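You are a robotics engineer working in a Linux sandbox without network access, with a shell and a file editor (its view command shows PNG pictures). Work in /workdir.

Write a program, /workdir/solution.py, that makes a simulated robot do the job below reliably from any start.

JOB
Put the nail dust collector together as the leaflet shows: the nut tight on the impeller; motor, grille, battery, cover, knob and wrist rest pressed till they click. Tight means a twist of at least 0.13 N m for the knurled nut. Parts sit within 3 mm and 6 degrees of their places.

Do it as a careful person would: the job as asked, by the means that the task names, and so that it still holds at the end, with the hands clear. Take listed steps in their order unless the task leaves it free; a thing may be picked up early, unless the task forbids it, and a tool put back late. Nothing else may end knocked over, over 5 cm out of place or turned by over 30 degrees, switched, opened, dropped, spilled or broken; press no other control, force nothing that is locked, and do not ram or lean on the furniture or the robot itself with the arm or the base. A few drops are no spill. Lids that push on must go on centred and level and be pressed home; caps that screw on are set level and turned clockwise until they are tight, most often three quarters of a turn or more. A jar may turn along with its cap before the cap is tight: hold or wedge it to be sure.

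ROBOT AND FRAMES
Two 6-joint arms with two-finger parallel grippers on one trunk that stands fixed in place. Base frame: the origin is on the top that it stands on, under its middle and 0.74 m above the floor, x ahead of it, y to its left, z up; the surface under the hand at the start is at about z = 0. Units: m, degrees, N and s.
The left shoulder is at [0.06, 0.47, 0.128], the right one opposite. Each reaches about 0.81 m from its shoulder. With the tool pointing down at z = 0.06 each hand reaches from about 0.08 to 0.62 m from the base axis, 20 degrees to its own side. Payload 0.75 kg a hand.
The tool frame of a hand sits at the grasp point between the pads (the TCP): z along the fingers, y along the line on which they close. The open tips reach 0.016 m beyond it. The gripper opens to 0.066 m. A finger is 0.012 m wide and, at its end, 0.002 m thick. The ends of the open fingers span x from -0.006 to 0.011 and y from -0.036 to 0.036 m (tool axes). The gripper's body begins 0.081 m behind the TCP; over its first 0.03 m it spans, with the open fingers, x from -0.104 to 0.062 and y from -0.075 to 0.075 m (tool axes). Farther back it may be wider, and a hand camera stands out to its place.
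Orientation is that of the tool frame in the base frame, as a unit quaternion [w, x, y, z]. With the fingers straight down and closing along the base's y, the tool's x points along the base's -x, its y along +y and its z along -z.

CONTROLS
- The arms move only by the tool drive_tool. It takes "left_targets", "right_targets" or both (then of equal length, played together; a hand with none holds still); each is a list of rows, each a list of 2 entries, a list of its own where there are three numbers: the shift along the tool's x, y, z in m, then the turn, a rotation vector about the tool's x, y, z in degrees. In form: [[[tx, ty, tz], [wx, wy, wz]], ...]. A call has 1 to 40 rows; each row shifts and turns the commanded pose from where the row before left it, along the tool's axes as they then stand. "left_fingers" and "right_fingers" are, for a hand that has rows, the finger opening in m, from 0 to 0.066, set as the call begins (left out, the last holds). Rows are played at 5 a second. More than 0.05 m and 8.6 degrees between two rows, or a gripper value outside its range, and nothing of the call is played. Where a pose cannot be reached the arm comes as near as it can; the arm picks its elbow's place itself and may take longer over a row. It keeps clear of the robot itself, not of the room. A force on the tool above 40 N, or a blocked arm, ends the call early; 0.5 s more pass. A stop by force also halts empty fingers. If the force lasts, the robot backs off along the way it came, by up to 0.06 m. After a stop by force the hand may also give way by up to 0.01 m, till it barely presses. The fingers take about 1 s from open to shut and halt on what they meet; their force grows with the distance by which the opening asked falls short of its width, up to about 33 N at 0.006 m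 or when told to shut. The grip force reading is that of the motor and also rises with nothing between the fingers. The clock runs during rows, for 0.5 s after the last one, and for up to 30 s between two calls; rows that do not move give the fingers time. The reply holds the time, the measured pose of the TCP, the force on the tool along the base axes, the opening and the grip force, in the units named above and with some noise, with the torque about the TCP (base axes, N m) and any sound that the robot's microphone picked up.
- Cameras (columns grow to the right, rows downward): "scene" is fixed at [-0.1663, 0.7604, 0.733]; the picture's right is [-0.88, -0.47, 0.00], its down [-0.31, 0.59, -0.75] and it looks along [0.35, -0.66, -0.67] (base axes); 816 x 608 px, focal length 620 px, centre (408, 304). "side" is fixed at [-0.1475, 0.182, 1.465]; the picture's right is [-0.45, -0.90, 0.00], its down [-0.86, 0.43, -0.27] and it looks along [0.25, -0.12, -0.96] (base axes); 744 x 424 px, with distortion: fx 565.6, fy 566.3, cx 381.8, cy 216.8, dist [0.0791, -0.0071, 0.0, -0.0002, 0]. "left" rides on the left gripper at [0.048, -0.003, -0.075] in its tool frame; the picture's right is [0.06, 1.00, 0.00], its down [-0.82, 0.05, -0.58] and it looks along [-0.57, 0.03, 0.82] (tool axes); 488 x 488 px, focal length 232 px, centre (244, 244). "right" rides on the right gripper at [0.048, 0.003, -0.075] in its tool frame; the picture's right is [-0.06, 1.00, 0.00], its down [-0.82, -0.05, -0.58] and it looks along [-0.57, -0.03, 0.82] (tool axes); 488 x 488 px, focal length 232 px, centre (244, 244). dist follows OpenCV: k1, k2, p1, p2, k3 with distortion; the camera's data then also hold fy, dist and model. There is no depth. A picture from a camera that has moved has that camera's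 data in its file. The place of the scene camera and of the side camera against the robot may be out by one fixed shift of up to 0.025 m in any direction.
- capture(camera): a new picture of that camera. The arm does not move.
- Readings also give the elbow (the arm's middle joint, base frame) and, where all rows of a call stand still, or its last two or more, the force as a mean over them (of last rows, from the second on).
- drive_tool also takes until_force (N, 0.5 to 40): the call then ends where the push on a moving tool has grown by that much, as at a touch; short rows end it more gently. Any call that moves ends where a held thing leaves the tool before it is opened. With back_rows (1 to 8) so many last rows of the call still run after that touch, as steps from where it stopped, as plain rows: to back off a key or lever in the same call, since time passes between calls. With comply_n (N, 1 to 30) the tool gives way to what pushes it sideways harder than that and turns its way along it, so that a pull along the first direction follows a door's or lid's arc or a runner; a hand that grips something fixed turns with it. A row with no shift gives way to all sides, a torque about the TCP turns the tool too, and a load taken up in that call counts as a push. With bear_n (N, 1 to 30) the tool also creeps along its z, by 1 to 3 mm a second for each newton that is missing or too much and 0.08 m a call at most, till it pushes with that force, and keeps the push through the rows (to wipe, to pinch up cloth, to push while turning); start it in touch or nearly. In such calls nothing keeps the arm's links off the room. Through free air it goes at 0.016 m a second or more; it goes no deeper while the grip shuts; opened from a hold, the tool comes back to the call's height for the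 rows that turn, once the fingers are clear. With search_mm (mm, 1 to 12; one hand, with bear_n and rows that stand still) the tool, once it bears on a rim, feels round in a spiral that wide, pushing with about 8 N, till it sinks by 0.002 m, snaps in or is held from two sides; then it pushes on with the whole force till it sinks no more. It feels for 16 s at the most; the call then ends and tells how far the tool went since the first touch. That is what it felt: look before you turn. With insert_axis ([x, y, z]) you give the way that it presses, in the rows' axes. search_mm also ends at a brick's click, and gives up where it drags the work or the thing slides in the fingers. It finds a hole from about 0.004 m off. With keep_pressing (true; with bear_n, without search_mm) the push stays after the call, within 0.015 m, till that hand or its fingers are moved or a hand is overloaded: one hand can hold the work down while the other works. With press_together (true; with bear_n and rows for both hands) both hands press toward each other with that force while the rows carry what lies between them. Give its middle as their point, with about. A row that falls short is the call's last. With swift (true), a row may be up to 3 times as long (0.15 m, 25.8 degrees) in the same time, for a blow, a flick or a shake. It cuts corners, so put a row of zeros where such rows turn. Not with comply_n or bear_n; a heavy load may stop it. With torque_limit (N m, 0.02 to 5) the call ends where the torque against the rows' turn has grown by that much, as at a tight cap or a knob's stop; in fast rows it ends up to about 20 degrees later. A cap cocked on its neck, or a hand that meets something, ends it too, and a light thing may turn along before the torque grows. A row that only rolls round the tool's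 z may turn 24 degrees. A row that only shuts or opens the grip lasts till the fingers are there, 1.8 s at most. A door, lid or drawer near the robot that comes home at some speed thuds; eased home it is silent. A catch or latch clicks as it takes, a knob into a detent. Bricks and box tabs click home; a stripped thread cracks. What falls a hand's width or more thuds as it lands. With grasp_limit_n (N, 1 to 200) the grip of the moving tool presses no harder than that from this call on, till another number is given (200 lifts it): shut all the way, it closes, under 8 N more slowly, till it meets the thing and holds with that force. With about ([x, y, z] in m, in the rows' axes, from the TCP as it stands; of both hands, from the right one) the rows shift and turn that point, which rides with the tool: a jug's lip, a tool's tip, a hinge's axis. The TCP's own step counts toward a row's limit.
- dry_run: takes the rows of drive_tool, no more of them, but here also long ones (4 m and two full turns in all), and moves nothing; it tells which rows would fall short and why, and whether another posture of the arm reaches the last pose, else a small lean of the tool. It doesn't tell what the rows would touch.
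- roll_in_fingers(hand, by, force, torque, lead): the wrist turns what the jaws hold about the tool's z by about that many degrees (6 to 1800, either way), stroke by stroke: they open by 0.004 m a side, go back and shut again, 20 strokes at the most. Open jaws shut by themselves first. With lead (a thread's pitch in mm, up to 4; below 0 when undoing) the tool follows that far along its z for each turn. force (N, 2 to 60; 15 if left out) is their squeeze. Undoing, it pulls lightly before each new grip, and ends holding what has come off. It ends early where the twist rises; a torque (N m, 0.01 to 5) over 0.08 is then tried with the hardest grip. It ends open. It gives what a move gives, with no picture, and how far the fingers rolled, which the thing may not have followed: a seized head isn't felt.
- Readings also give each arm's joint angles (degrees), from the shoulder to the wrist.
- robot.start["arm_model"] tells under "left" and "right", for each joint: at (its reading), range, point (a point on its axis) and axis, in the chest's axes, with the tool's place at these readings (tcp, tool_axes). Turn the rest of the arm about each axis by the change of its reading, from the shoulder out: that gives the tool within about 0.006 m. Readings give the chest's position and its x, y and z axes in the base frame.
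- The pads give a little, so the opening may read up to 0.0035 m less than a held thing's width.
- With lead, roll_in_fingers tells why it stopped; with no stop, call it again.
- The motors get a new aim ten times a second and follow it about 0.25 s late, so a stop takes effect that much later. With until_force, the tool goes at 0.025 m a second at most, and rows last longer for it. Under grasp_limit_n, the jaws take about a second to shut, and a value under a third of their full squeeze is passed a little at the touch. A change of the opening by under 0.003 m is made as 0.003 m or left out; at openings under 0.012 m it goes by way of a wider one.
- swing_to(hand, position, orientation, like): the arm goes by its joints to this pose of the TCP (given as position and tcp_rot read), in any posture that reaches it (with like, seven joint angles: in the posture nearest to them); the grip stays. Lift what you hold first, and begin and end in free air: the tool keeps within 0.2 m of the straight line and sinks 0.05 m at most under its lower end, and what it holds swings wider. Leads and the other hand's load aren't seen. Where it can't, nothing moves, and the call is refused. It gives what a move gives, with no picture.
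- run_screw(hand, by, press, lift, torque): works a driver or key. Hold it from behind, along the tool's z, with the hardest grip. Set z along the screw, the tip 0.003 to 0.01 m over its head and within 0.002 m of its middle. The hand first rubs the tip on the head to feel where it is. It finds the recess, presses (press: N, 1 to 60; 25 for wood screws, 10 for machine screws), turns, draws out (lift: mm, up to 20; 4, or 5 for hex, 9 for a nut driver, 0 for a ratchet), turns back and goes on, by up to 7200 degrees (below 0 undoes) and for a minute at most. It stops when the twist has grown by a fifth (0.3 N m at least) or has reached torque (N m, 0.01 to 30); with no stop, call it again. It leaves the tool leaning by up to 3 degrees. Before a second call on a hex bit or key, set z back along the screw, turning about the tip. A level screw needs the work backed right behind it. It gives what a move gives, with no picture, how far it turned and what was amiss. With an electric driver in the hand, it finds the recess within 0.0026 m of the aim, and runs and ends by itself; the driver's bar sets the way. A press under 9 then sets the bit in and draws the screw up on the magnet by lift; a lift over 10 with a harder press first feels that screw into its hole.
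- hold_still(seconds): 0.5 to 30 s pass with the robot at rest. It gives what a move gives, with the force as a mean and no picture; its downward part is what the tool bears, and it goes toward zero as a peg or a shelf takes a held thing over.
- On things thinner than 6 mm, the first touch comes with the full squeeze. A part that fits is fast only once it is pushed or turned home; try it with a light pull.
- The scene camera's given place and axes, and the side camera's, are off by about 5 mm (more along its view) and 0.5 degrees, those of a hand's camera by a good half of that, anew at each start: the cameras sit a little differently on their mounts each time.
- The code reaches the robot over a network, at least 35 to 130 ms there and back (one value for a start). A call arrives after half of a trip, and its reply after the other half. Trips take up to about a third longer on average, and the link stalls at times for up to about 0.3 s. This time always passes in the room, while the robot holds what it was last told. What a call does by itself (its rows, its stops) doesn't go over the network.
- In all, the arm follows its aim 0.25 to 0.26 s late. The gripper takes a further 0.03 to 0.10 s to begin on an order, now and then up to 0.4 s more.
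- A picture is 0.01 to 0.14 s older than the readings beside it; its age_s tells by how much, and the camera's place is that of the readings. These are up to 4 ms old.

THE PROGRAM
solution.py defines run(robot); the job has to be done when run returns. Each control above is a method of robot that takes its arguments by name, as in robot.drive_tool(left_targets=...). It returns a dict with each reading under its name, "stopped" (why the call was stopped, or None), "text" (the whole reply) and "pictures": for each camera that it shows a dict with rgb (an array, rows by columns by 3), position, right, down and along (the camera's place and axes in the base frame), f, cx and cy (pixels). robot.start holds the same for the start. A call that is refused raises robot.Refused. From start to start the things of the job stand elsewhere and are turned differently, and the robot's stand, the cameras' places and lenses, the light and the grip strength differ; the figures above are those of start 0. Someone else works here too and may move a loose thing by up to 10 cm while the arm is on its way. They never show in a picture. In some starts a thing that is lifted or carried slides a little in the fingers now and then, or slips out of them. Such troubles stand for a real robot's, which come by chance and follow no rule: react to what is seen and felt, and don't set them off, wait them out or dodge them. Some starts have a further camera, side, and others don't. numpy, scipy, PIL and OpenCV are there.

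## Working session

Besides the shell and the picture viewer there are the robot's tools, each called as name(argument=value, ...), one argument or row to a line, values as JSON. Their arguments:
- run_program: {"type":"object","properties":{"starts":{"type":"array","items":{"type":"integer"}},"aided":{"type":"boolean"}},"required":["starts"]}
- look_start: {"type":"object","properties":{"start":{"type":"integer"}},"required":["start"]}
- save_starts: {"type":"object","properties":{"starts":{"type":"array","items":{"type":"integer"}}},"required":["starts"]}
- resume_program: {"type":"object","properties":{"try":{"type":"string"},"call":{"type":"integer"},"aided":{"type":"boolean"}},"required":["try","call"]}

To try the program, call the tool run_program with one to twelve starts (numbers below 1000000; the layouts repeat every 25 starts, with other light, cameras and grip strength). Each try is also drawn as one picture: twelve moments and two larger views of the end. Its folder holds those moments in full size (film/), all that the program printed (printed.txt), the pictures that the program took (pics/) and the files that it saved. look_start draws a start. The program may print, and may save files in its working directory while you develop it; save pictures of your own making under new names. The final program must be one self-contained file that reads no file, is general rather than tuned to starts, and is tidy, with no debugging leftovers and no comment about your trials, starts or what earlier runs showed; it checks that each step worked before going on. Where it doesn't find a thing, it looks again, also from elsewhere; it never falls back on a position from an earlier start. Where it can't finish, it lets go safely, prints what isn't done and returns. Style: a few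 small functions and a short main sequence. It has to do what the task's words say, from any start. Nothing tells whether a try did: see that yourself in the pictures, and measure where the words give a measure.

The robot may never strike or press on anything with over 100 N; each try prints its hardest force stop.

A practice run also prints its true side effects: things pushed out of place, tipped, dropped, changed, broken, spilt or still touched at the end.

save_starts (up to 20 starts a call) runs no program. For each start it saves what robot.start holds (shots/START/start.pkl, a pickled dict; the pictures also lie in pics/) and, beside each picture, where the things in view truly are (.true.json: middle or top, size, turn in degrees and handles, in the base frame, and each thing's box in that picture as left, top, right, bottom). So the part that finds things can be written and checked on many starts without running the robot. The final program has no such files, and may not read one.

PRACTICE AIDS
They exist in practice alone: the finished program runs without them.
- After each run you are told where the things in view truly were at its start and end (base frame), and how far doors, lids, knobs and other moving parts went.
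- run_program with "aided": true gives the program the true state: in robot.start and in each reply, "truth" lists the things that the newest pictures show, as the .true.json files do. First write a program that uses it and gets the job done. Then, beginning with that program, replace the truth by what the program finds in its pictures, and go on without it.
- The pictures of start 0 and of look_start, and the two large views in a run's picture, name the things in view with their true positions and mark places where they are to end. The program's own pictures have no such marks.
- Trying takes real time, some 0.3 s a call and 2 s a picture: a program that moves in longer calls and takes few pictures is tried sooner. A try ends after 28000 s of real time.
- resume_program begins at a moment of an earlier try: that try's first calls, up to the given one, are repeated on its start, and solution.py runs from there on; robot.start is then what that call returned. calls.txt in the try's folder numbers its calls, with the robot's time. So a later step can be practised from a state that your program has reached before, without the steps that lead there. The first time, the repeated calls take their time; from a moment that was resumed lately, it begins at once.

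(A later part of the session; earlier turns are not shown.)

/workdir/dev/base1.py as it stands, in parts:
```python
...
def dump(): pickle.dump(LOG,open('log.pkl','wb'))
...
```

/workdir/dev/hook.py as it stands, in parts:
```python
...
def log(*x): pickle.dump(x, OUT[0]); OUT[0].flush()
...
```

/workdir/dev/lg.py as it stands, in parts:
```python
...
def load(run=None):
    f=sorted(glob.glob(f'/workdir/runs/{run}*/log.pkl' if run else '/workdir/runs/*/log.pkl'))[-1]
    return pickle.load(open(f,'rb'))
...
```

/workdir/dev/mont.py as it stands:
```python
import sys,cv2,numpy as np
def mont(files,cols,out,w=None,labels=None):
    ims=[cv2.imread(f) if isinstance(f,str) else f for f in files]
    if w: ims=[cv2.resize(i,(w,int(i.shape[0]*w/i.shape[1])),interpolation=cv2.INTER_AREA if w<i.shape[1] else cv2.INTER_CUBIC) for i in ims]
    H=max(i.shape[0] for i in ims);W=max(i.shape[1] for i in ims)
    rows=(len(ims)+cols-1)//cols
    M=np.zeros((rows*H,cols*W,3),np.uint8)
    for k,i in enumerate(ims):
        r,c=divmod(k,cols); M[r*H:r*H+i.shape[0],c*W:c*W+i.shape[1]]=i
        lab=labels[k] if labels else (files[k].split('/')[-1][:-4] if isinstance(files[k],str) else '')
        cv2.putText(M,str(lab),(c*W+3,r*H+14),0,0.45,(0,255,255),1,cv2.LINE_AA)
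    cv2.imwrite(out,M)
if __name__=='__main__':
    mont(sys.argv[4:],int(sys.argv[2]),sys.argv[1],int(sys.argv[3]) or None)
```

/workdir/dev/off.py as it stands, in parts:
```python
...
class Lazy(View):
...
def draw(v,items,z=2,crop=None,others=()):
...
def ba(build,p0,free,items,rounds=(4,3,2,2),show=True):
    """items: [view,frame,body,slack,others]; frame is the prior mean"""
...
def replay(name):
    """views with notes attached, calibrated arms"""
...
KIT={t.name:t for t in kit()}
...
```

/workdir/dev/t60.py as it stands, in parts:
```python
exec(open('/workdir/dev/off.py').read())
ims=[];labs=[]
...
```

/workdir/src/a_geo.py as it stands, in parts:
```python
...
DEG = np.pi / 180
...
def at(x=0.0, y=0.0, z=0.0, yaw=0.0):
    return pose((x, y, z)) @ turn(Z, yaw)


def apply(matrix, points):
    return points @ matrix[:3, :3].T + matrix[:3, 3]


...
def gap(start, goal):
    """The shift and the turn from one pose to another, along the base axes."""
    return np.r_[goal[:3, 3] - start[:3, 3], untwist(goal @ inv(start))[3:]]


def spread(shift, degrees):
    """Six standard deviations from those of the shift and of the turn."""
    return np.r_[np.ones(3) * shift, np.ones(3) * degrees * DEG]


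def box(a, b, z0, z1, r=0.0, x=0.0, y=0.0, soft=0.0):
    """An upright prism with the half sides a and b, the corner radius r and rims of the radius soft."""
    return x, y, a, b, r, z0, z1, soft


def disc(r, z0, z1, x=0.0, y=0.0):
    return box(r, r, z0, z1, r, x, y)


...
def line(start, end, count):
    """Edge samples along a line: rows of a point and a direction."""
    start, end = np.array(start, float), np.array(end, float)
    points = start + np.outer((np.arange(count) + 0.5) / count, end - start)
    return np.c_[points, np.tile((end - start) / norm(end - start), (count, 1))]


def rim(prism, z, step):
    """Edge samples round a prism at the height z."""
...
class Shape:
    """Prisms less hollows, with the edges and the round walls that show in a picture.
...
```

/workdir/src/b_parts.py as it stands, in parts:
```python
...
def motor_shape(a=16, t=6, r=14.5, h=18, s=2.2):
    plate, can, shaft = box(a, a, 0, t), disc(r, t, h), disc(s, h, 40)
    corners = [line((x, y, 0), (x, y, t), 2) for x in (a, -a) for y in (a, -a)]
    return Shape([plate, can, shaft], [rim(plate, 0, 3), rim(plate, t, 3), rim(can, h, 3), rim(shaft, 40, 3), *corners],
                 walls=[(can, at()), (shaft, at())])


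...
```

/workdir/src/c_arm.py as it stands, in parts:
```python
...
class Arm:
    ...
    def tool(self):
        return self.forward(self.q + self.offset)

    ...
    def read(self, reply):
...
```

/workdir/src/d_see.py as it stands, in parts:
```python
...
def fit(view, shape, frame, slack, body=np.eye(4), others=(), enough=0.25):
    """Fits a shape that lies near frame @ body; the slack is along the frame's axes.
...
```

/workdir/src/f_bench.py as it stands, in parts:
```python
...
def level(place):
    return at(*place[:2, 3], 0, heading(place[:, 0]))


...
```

View /workdir/dev/m.png

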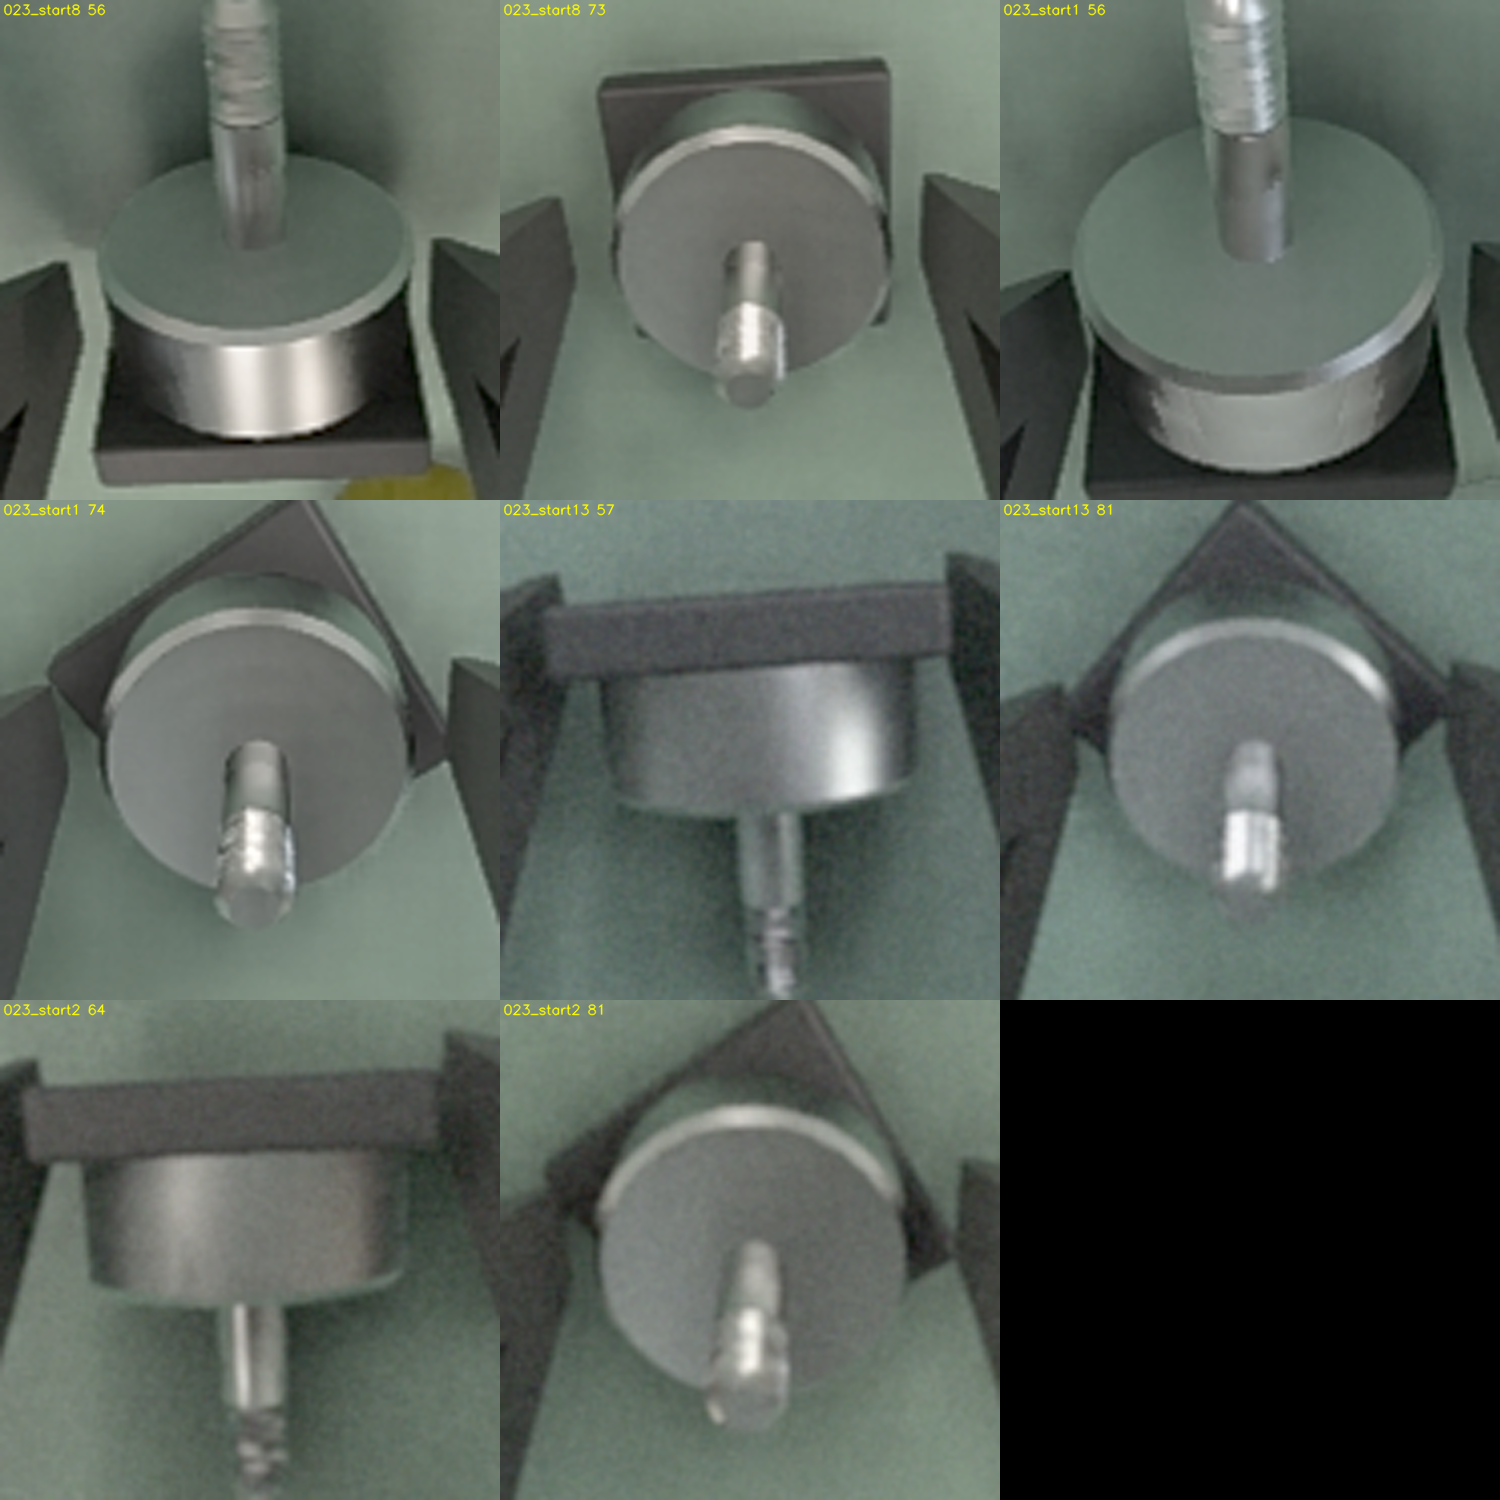

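```bash
cd /workdir && cat > dev/t61.py <<'E'
exec(open('/workdir/dev/off.py').read())
runs=sorted(os.path.basename(p) for p in glob.glob('/workdir/runs/02[123]_start*'))
D=[]
for run in runs:
    L,arms,V=replay(run)
    for v in V:
        if v.name=='motor' and ('measure' in v.notes or 'load' in v.notes):
            T=v.truth;T=T['things'] if isinstance(T,dict) else T
            t=[x for x in T if x['name'].endswith('motor')]
            D.append(dict(run=run,call=v.call,side=v.arm.side,tool=v.tool,mount=v.arm.mount,pic={k:v.pic[k] for k in('rgb','f','cx','cy')},opening=v.opening,notes=v.notes,truth=t[0] if t else None))
pickle.dump(D,open('/workdir/dev/motor.pkl','wb'));print(len(D))
E
python dev/t61.py
cat > dev/fake.py <<'E'
class FA:
    def __init__(s,d):s.mount=d['mount'];s.t=d['tool'];s.q=np.zeros(6);s.offset=0;s.opening=d['opening'];s.side=d['side']
    def forward(s,q):return s.t
def mkview(d):
    v=Lazy(FA(d),d['pic']);v.notes=d['notes'];v.call=d['call'];v.d=d;return v
E
cat > dev/t62.py <<'E'
exec(open('/workdir/dev/off.py').read());exec(open('/workdir/dev/fake.py').read())
D=pickle.load(open('/workdir/dev/motor.pkl','rb'))
def build(a,t,r,h,r2,h2,s,s2,top):
    plate,can,lid,shaft=box(a,a,0,t),disc(r,t,h),disc(r2,h,h2),disc(s,h2,top)
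    corners=[line((x,y,0),(x,y,t),2) for x in(a,-a) for y in(a,-a)]
    def ring(r,z,n):
        w=np.arange(n)*2*np.pi/n;return np.c_[r*np.cos(w),r*np.sin(w),z+0*w,-np.sin(w),np.cos(w),0*w]
    return Shape([plate,can,lid,shaft],[rim(plate,0,3.1),rim(plate,t,3.1),ring(r,t,24),ring(r,h,28),ring(r2,h2,28),ring(s,h2,8),ring(s2,top,8),*corners],walls=[(can,at()),(shaft,at())])
items=[]
for d in D:
    n=d['notes']
    if 'measure' in n and d['truth'] and d['truth']['tilt']==0 and n['measure']['match']>.4 and d['tool'][2,3]<80:
        P=n['measure']['place'];items.append([mkview(d),level(P),np.eye(4),spread((2,2,.7),(.3,.3,2)),()])
print(len(items))
p0=dict(a=16,t=6,r=14.5,h=17,r2=13.5,h2=18,s=2.9,s2=2.3,top=40)
p,P=ba(build,p0,['t','r','h','r2','h2','s','s2','top'],items,rounds=(3,2,2,1.5,1.5))
print(np.percentile([x[2,3] for x in P],[10,50,90]))
sh=build(**p)
mont([draw(it[0],[(sh,x)],4,62) for it,x in list(zip(items,P))[1::4]][:9],3,'/workdir/dev/m.png',500)
E
python dev/t62.py
```

```text
Traceback (most recent call last):
  File "/workdir/dev/t61.py", line 5, in <module>
    L,arms,V=replay(run)
             ~~~~~~^^^^^
  File "<string>", line 82, in replay
  File "<string>", line 22, in loadrun
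  File "<string>", line 14, in readlog
FileNotFoundError: [Errno 2] No such file or directory: '/workdir/runs/021_start1/log.pkl'
Traceback (most recent call last):
  File "/workdir/dev/t62.py", line 2, in <module>
    D=pickle.load(open('/workdir/dev/motor.pkl','rb'))
                  ~~~~^^^^^^^^^^^^^^^^^^^^^^^^^^^^^^^
FileNotFoundError: [Errno 2] No such file or directory: '/workdir/dev/motor.pkl'
```

View /workdir/dev/m.png

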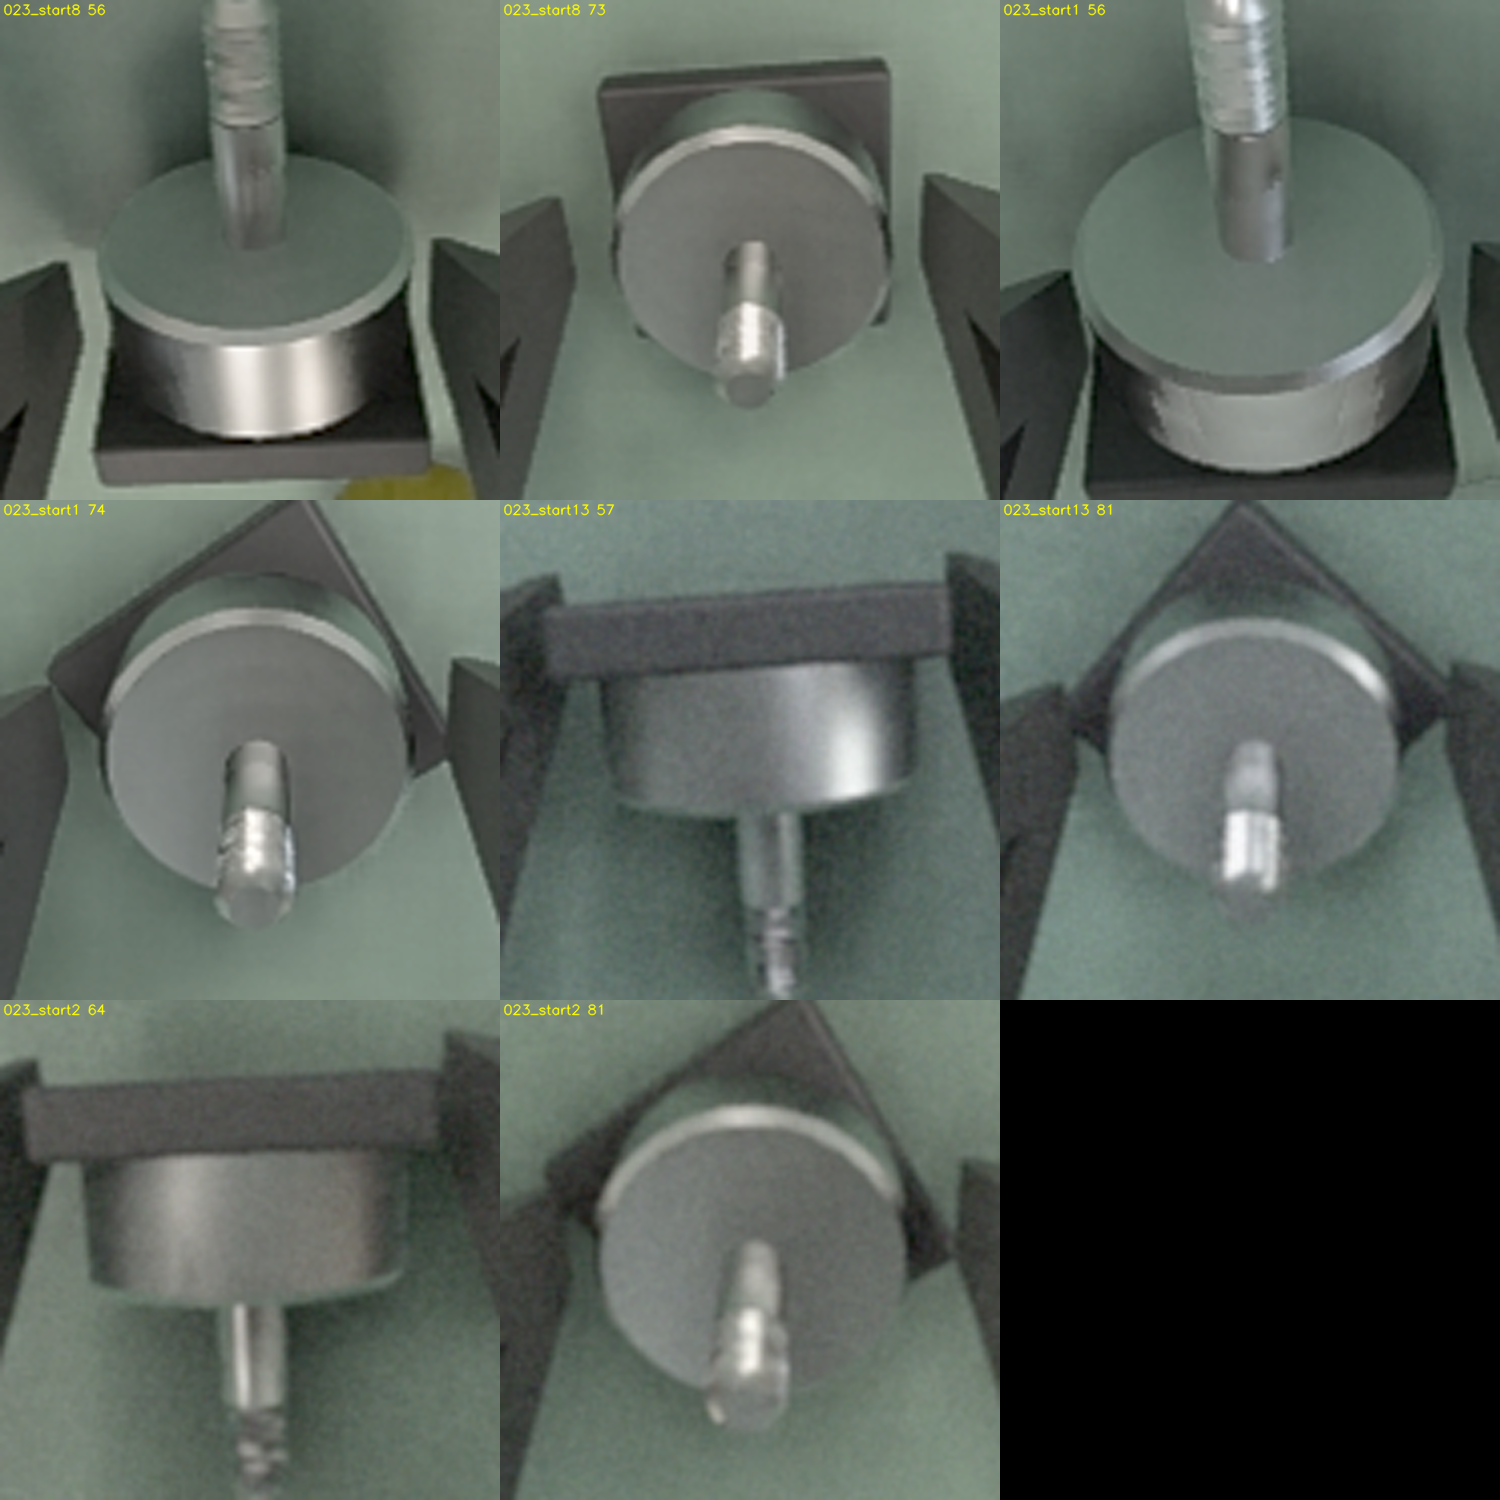

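```bash
cd /workdir && ls runs/*/log.pkl | tr '\n' ' '; df -h /workdir | tail -1; sed -i "s#runs=sorted.*#runs=sorted(p.split('/')[-2] for p in glob.glob('/workdir/runs/02[123]_start*/log.pkl'))#" dev/t61.py && python dev/t61.py && python dev/t62.py
```

```text
runs/003_start0/log.pkl runs/004_start0/log.pkl runs/005_start0/log.pkl runs/006_start11/log.pkl runs/006_start13/log.pkl runs/006_start2/log.pkl runs/007_start0/log.pkl runs/007_start1/log.pkl runs/007_start14/log.pkl runs/007_start17/log.pkl runs/007_start20/log.pkl runs/007_start21/log.pkl runs/007_start23/log.pkl runs/007_start3/log.pkl runs/007_start4/log.pkl runs/007_start7/log.pkl runs/008_start4/log.pkl runs/009_start0/log.pkl runs/010_start0/log.pkl runs/010_start2/log.pkl runs/011_start0/log.pkl runs/012_start0/log.pkl runs/013_start0/log.pkl runs/014_start0/log.pkl runs/015_start0/log.pkl runs/016_start0/log.pkl runs/016_start11/log.pkl runs/016_start2/log.pkl runs/016_start7/log.pkl runs/017_start11/log.pkl runs/018_start0/log.pkl runs/018_start5/log.pkl runs/019_start0/log.pkl runs/020_start0/log.pkl runs/020_start25/log.pkl runs/020_start50/log.pkl runs/021_start11/log.pkl runs/021_start3/log.pkl runs/021_start4/log.pkl runs/021_start5/log.pkl runs/021_start7/log.pkl runs/021_start9/log.pkl runs/022_start11/log.pkl runs/022_start3/log.pkl runs/022_start4/log.pkl runs/022_start5/log.pkl runs/022_start7/log.pkl runs/022_start9/log.pkl runs/023_start1/log.pkl runs/023_start13/log.pkl runs/023_start14/log.pkl runs/023_start2/log.pkl runs/023_start3/log.pkl runs/023_start6/log.pkl runs/023_start7/log.pkl runs/023_start8/log.pkl /dev/vda        252G  6.7G   75G   9% /
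366
43
43 t=4.92(0.07) r=14.81(0.02) h=16.31(0.08) r2=14.01(0.02) h2=17.73(0.07) s=2.99(0.02) s2=2.20(0.04) top=39.29(0.10) match [0.35 0.56 0.64]
[-0.31  0.19  0.52]
```

View /workdir/dev/m.png

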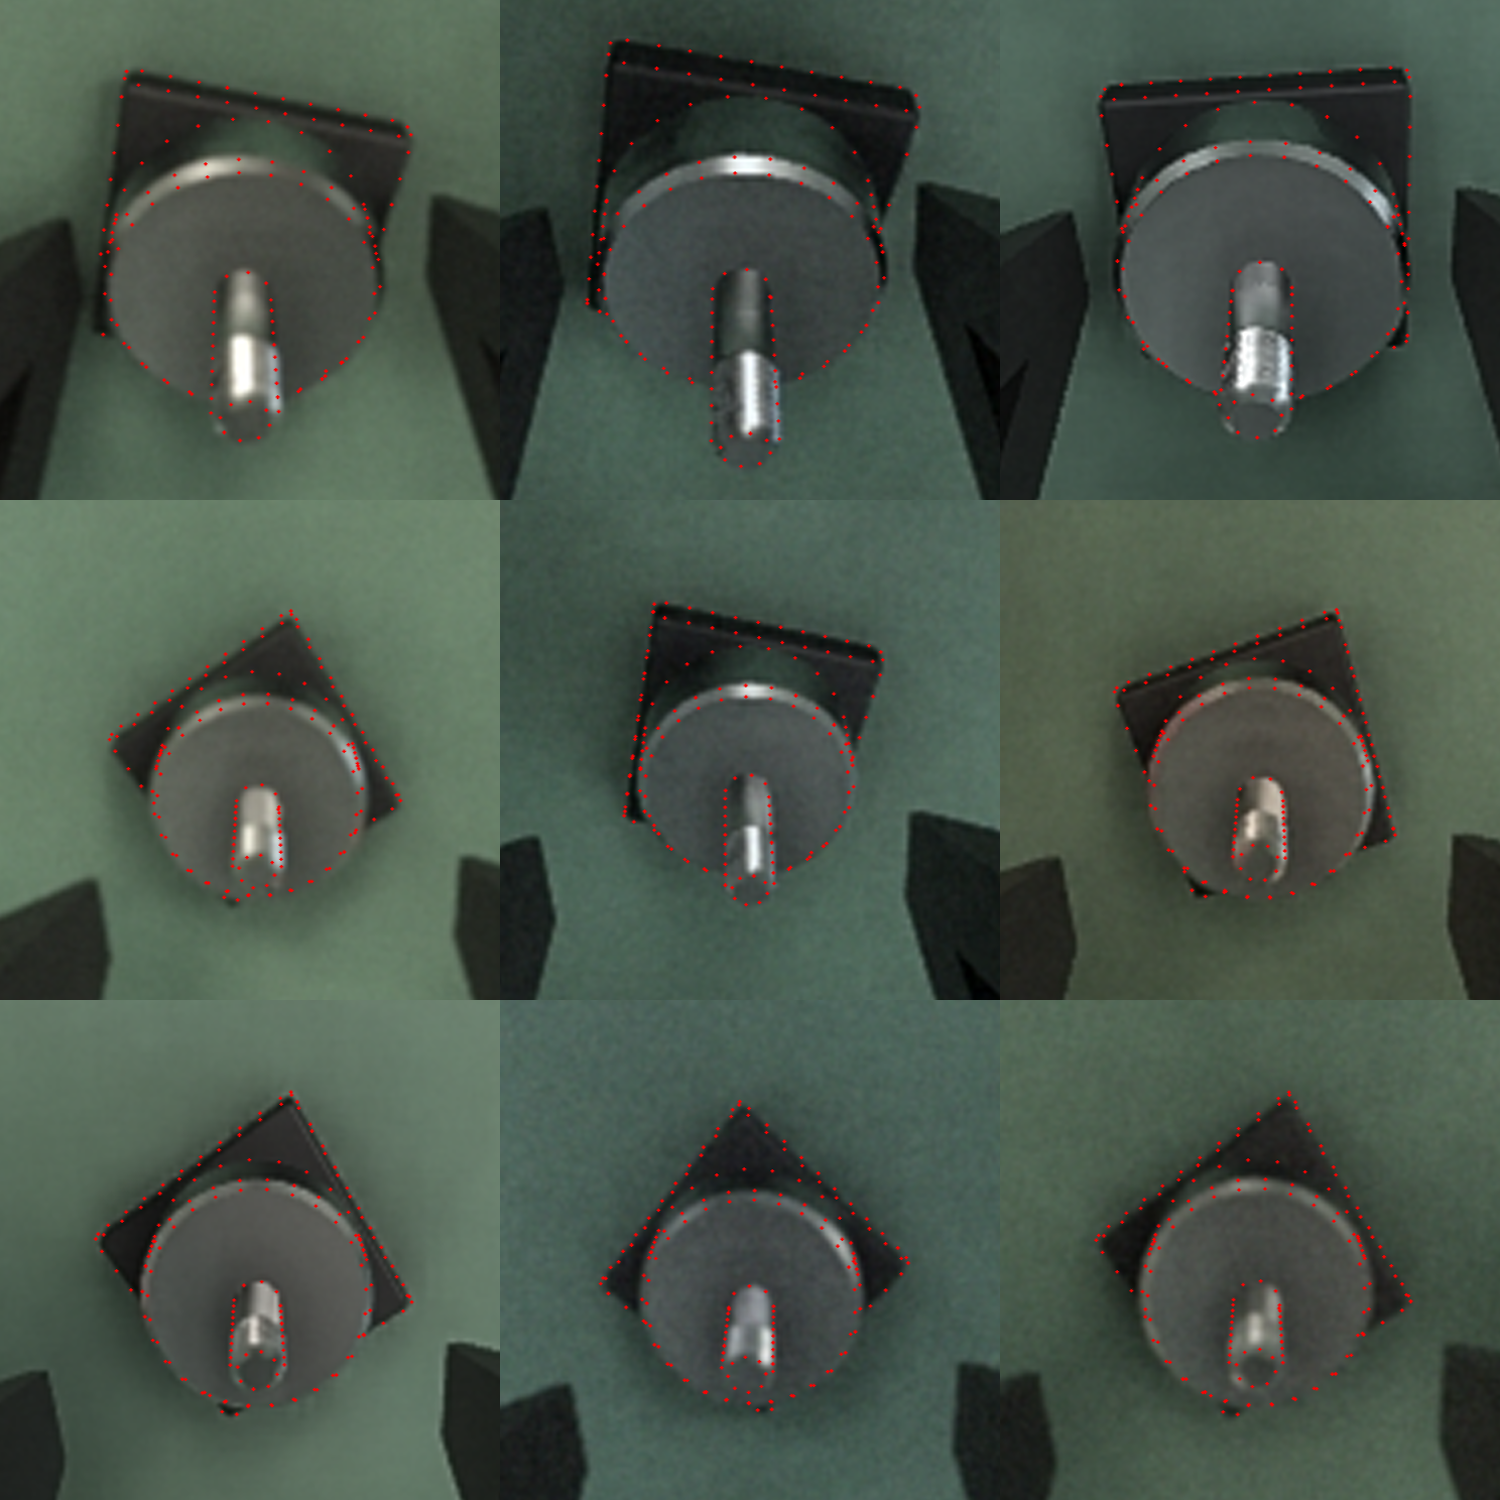

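```bash
cd /workdir && cat > dev/t63.py <<'E'
exec(open('/workdir/dev/off.py').read());exec(open('/workdir/dev/fake.py').read())
D=pickle.load(open('/workdir/dev/motor.pkl','rb'))
def new(a=16,t=5,r=14.8,h=16.4,r2=14.0,h2=17.8,s=3,s2=2.2,top=39.4,foot=True,wall=True,cr=0):
    plate,can,lid,shaft=box(a,a,0,t,cr),disc(r,t,h),disc(r2,h,h2),disc(s,h2,top)
    corners=[line((x,y,0),(x,y,t),2) for x in(a,-a) for y in(a,-a)]
    E=[rim(plate,0,3),rim(plate,t,3),rim(can,h,3),rim(lid,h2,3),rim(shaft,h2,2.4),rim(disc(s2,0,0),top,2),*corners]
    return Shape([plate,can,lid,shaft],E+([rim(can,t,4)] if foot else []),walls=[(can,at()),(shaft,at())] if wall else [(shaft,at())])
def sim(shape,name):
    out=[]
    for run in sorted({d['run'] for d in D}):
        ds=[d for d in D if d['run']==run];k=max(i for i,d in enumerate(ds) if 'pick' in d['notes'])
        ms=[]
        P=ds[k-2]['notes']['measure']['prior'];P=at(z=P[2,3]*0)@level(P)
        for d,(sh,dg) in zip(ds[k-2:k+1],((4,4),(2,2),(1.5,1.5))):
            P,m=fit(mkview(d),shape,at(z=P[2,3])@level(P),spread((sh,sh,sh/2),(.3,.3,dg)));ms.append(m)
        G=inv(ds[k]['tool'])@P;G=at(0,-apply(G,9*Z)[1],0)@G;G0=G;rows=[]
        for d in ds[k+1:]:
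            if 'load' not in d['notes']:continue
            v=mkview(d);frame=v.tool@at(2.5,0,12);body=inv(frame)@v.tool@G
            place,m=fit(v,shape,frame,spread((1.5,.4,1.5),(.6,1.5,1.5)),body)
            if m<.6:
                w=fit(v,shape,frame,spread((3,.5,3),(1,4,3)),body);place,m=w if w[1]>m+.1 else(place,m)
            G=inv(v.tool)@place;g=gap(G0,G);rows.append([g[0],g[2],g[4]/DEG,g[5]/DEG,m,np.arccos(place[2,2])/DEG-d['truth']['tilt']])
        rows=np.array(rows);out.append(np.r_[P[2,3],ms,rows[1,:5],rows[-1,:5],np.abs(rows[:,5]).max()])
        if VERB:print(run,out[-1])
    o=np.array(out);print(name,'\n mean',o.mean(0),'\n sd  ',o.std(0))
VERB=len(sys.argv)>1
print('z m m m | x z pitch yaw m (lifted) | x z pitch yaw m (last) | worst tilt err')
sim(motor_shape(),'old');sim(new(),'new');sim(new(foot=False),'nofoot');sim(new(a=15.8,foot=False),'a15.8')
E
python dev/t63.py
```

```text
z m m m | x z pitch yaw m (lifted) | x z pitch yaw m (last) | worst tilt errTraceback (most recent call last):
  File "/workdir/dev/t63.py", line 29, in <module>
    sim(motor_shape(),'old');sim(new(),'new');sim(new(foot=False),'nofoot');sim(new(a=15.8,foot=False),'a15.8')
    ~~~^^^^^^^^^^^^^^^^^^^^^
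  File "/workdir/dev/t63.py", line 11, in sim
    ds=[d for d in D if d['run']==run];k=max(i for i,d in enumerate(ds) if 'pick' in d['notes'])
                                         ~~~^^^^^^^^^^^^^^^^^^^^^^^^^^^^^^^^^^^^^^^^^^^^^^^^^^^^
ValueError: max() iterable argument is empty
```

```bash
cd /workdir && sed -i "s/for run in sorted({d\['run'\] for d in D}):/for run in sorted({d['run'] for d in D if 'pick' in d['notes']}):/" dev/t63.py && python dev/t63.py
```

```text
z m m m | x z pitch yaw m (lifted) | x z pitch yaw m (last) | worst tilt err
old 
 mean [ 0.22  0.63  0.58  0.51 -0.76  1.01 -1.47  0.02  0.64 -0.35  1.17 -0.59  0.01  0.53  3.33] 
 sd   [1.15 0.05 0.04 0.04 0.75 0.9  2.07 0.69 0.06 1.36 1.44 2.67 1.29 0.06 1.65]
new 
 mean [ 0.39  0.62  0.63  0.64 -0.15 -0.14 -0.51  0.05  0.68  0.24  0.07  0.92  0.42  0.56  1.01] 
 sd   [0.73 0.04 0.05 0.07 0.34 0.7  0.24 0.35 0.05 0.51 0.57 1.29 1.64 0.06 0.26]
nofoot 
 mean [ 0.41  0.64  0.64  0.64 -0.17 -0.12 -0.52  0.08  0.69  0.37 -0.05  1.11  0.42  0.56  1.08] 
 sd   [0.75 0.04 0.05 0.08 0.34 0.71 0.23 0.32 0.05 0.62 0.68 1.37 1.57 0.06 0.3 ]
a15.8 
 mean [ 1.01  0.64  0.65  0.65 -0.12  0.07 -0.1   0.04  0.69  0.45  0.16  1.26  0.37  0.55  1.04] 
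 sd   [0.76 0.04 0.04 0.08 0.32 0.71 0.23 0.25 0.05 0.68 0.78 1.42 1.38 0.06 0.36]
```

```bash
cd /workdir && cat > dev/t64.py <<'E'
exec(open('/workdir/dev/off.py').read())
runs=sorted(p.split('/')[-2] for p in glob.glob('/workdir/runs/02[23]_start*/log.pkl'))
D=[]
for run in runs:
    L,arms,V=replay(run)
    for v in V:
        if any(k in v.notes for k in('measure','load','after')):
            T=v.truth;T=T['things'] if isinstance(T,dict) else T
            T={x['name'].split()[-1].replace('pack','battery'):x for x in T}
            D.append(dict(run=run,call=v.call,name=v.name,side=v.arm.side,tool=v.tool,mount=v.arm.mount,pic={k:v.pic[k] for k in('rgb','f','cx','cy')},opening=v.opening,notes=v.notes,truth=T.get(v.name),all=T))
pickle.dump(D,open('/workdir/dev/parts.pkl','wb'));print(len(D),list(T))
for nm in KIT:
    r=[(np.arccos(min(1,(d['tool']@d['notes']['load']['grip'])[2,2]))/DEG-d['truth']['tilt'],d['notes']['load']['match']) for d in D if d['name']==nm and 'load' in d['notes'] and d['truth'] and 'tilt' in d['truth']]
    if r:r=np.array(r);print(nm,len(r),'tilt err',np.percentile(r[:,0],[0,10,50,90,100]),'match',np.percentile(r[:,1],[0,10,50,90]))
E
python dev/t64.py
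```

```text
1331 ['impeller', 'filter', 'motor', 'nut', 'grille', 'battery', 'cover', 'knob', 'rest', 'housing', 'leaflet']
motor 144 tilt err [-10.55  -2.67  -0.14   2.13   3.78] match [0.4  0.49 0.58 0.65]
impeller 78 tilt err [-0.91 -0.5   0.27  0.7   1.12] match [0.51 0.57 0.64 0.69]
nut 129 tilt err [-0.94 -0.45  0.27  0.75  1.04] match [0.55 0.62 0.71 0.83]
filter 93 tilt err [-0.63 -0.44  0.12  0.39  0.59] match [0.74 0.77 0.82 0.87]
grille 99 tilt err [-0.86 -0.52  0.19  0.48  0.67] match [0.55 0.6  0.69 0.81]
battery 72 tilt err [-1.69 -0.74  0.18  1.04  2.13] match [0.56 0.72 0.85 0.93]
cover 72 tilt err [-0.9  -0.56 -0.01  0.57  1.06] match [0.54 0.67 0.81 0.89]
knob 72 tilt err [-6.15 -1.64  0.58  2.02  4.13] match [0.59 0.65 0.78 0.88]
rest 112 tilt err [-1.38 -0.59  0.15  0.67  1.22] match [0.49 0.73 0.88 0.92]
```

```bash
cd /workdir && cat > dev/t65.py <<'E'
exec(open('/workdir/dev/off.py').read());exec(open('/workdir/dev/fake.py').read())
D=pickle.load(open('/workdir/dev/parts.pkl','rb'));nm=sys.argv[1]
ds=[d for d in D if d['name']==nm and 'load' in d['notes']]
for d in ds:d['e']=np.arccos(min(1,(d['tool']@d['notes']['load']['grip'])[2,2]))/DEG-d['truth']['tilt']
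for run in sorted({d['run'] for d in ds}):print(run,[(d['truth']['tilt'],round(d['e'],1)) for d in ds if d['run']==run].__repr__().replace('np.float64',''))
ds.sort(key=lambda d:-abs(d['e']));seen=[];sel=[]
for d in ds:
    if d['run'] not in seen:seen.append(d['run']);sel.append(d)
mont([draw(mkview(d),[(KIT[nm].shape,d['tool']@d['notes']['load']['grip'])],4,50) for d in sel[:6]],3,'/workdir/dev/m.png',500,[f"{d['run']} {d['call']} e{d['e']:.1f}" for d in sel[:6]])
E
python dev/t65.py knob
```

```text
022_start11 [(0, (1.6)), (1, (0.5)), (2, (2.0)), (1, (0.1)), (2, (-1.3)), (3, (-2.3))]
022_start3 [(0, (0.9)), (0, (1.2)), (0, (1.3)), (1, (2.8)), (2, (1.1)), (6, (-5.4))]
022_start4 [(0, (0.3)), (1, (-0.2)), (2, (-0.2)), (0, (0.6)), (0, (0.7)), (2, (-0.8))]
022_start5 [(0, (1.0)), (1, (-0.4)), (1, (2.0)), (1, (0.9)), (1, (0.1)), (3, (-1.2))]
022_start7 [(0, (0.6)), (0, (2.0)), (1, (3.3)), (3, (-0.8)), (5, (-4.2)), (7, (-5.6))]
022_start9 [(0, (1.0)), (0, (1.3)), (1, (1.1)), (1, (-0.2)), (1, (-0.1)), (2, (-1.1))]
023_start1 [(0, (0.2)), (1, (-0.0)), (1, (0.3)), (2, (-0.2)), (1, (-0.1)), (1, (-0.1))]
023_start13 [(0, (0.9)), (1, (-0.7)), (1, (2.1)), (0, (4.0)), (2, (1.2)), (7, (-6.1))]
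023_start14 [(0, (0.9)), (1, (-0.6)), (0, (1.6)), (0, (1.2)), (1, (-0.6)), (1, (1.2))]
023_start2 [(0, (0.4)), (0, (0.9)), (1, (0.2)), (1, (1.6)), (1, (1.7)), (3, (2.6))]
023_start3 [(0, (1.1)), (0, (1.7)), (1, (0.4)), (1, (0.0)), (1, (1.3)), (2, (-1.7))]
023_start7 [(0, (0.9)), (1, (1.0)), (0, (0.9)), (1, (4.1)), (4, (-3.0)), (6, (-5.1))]
```

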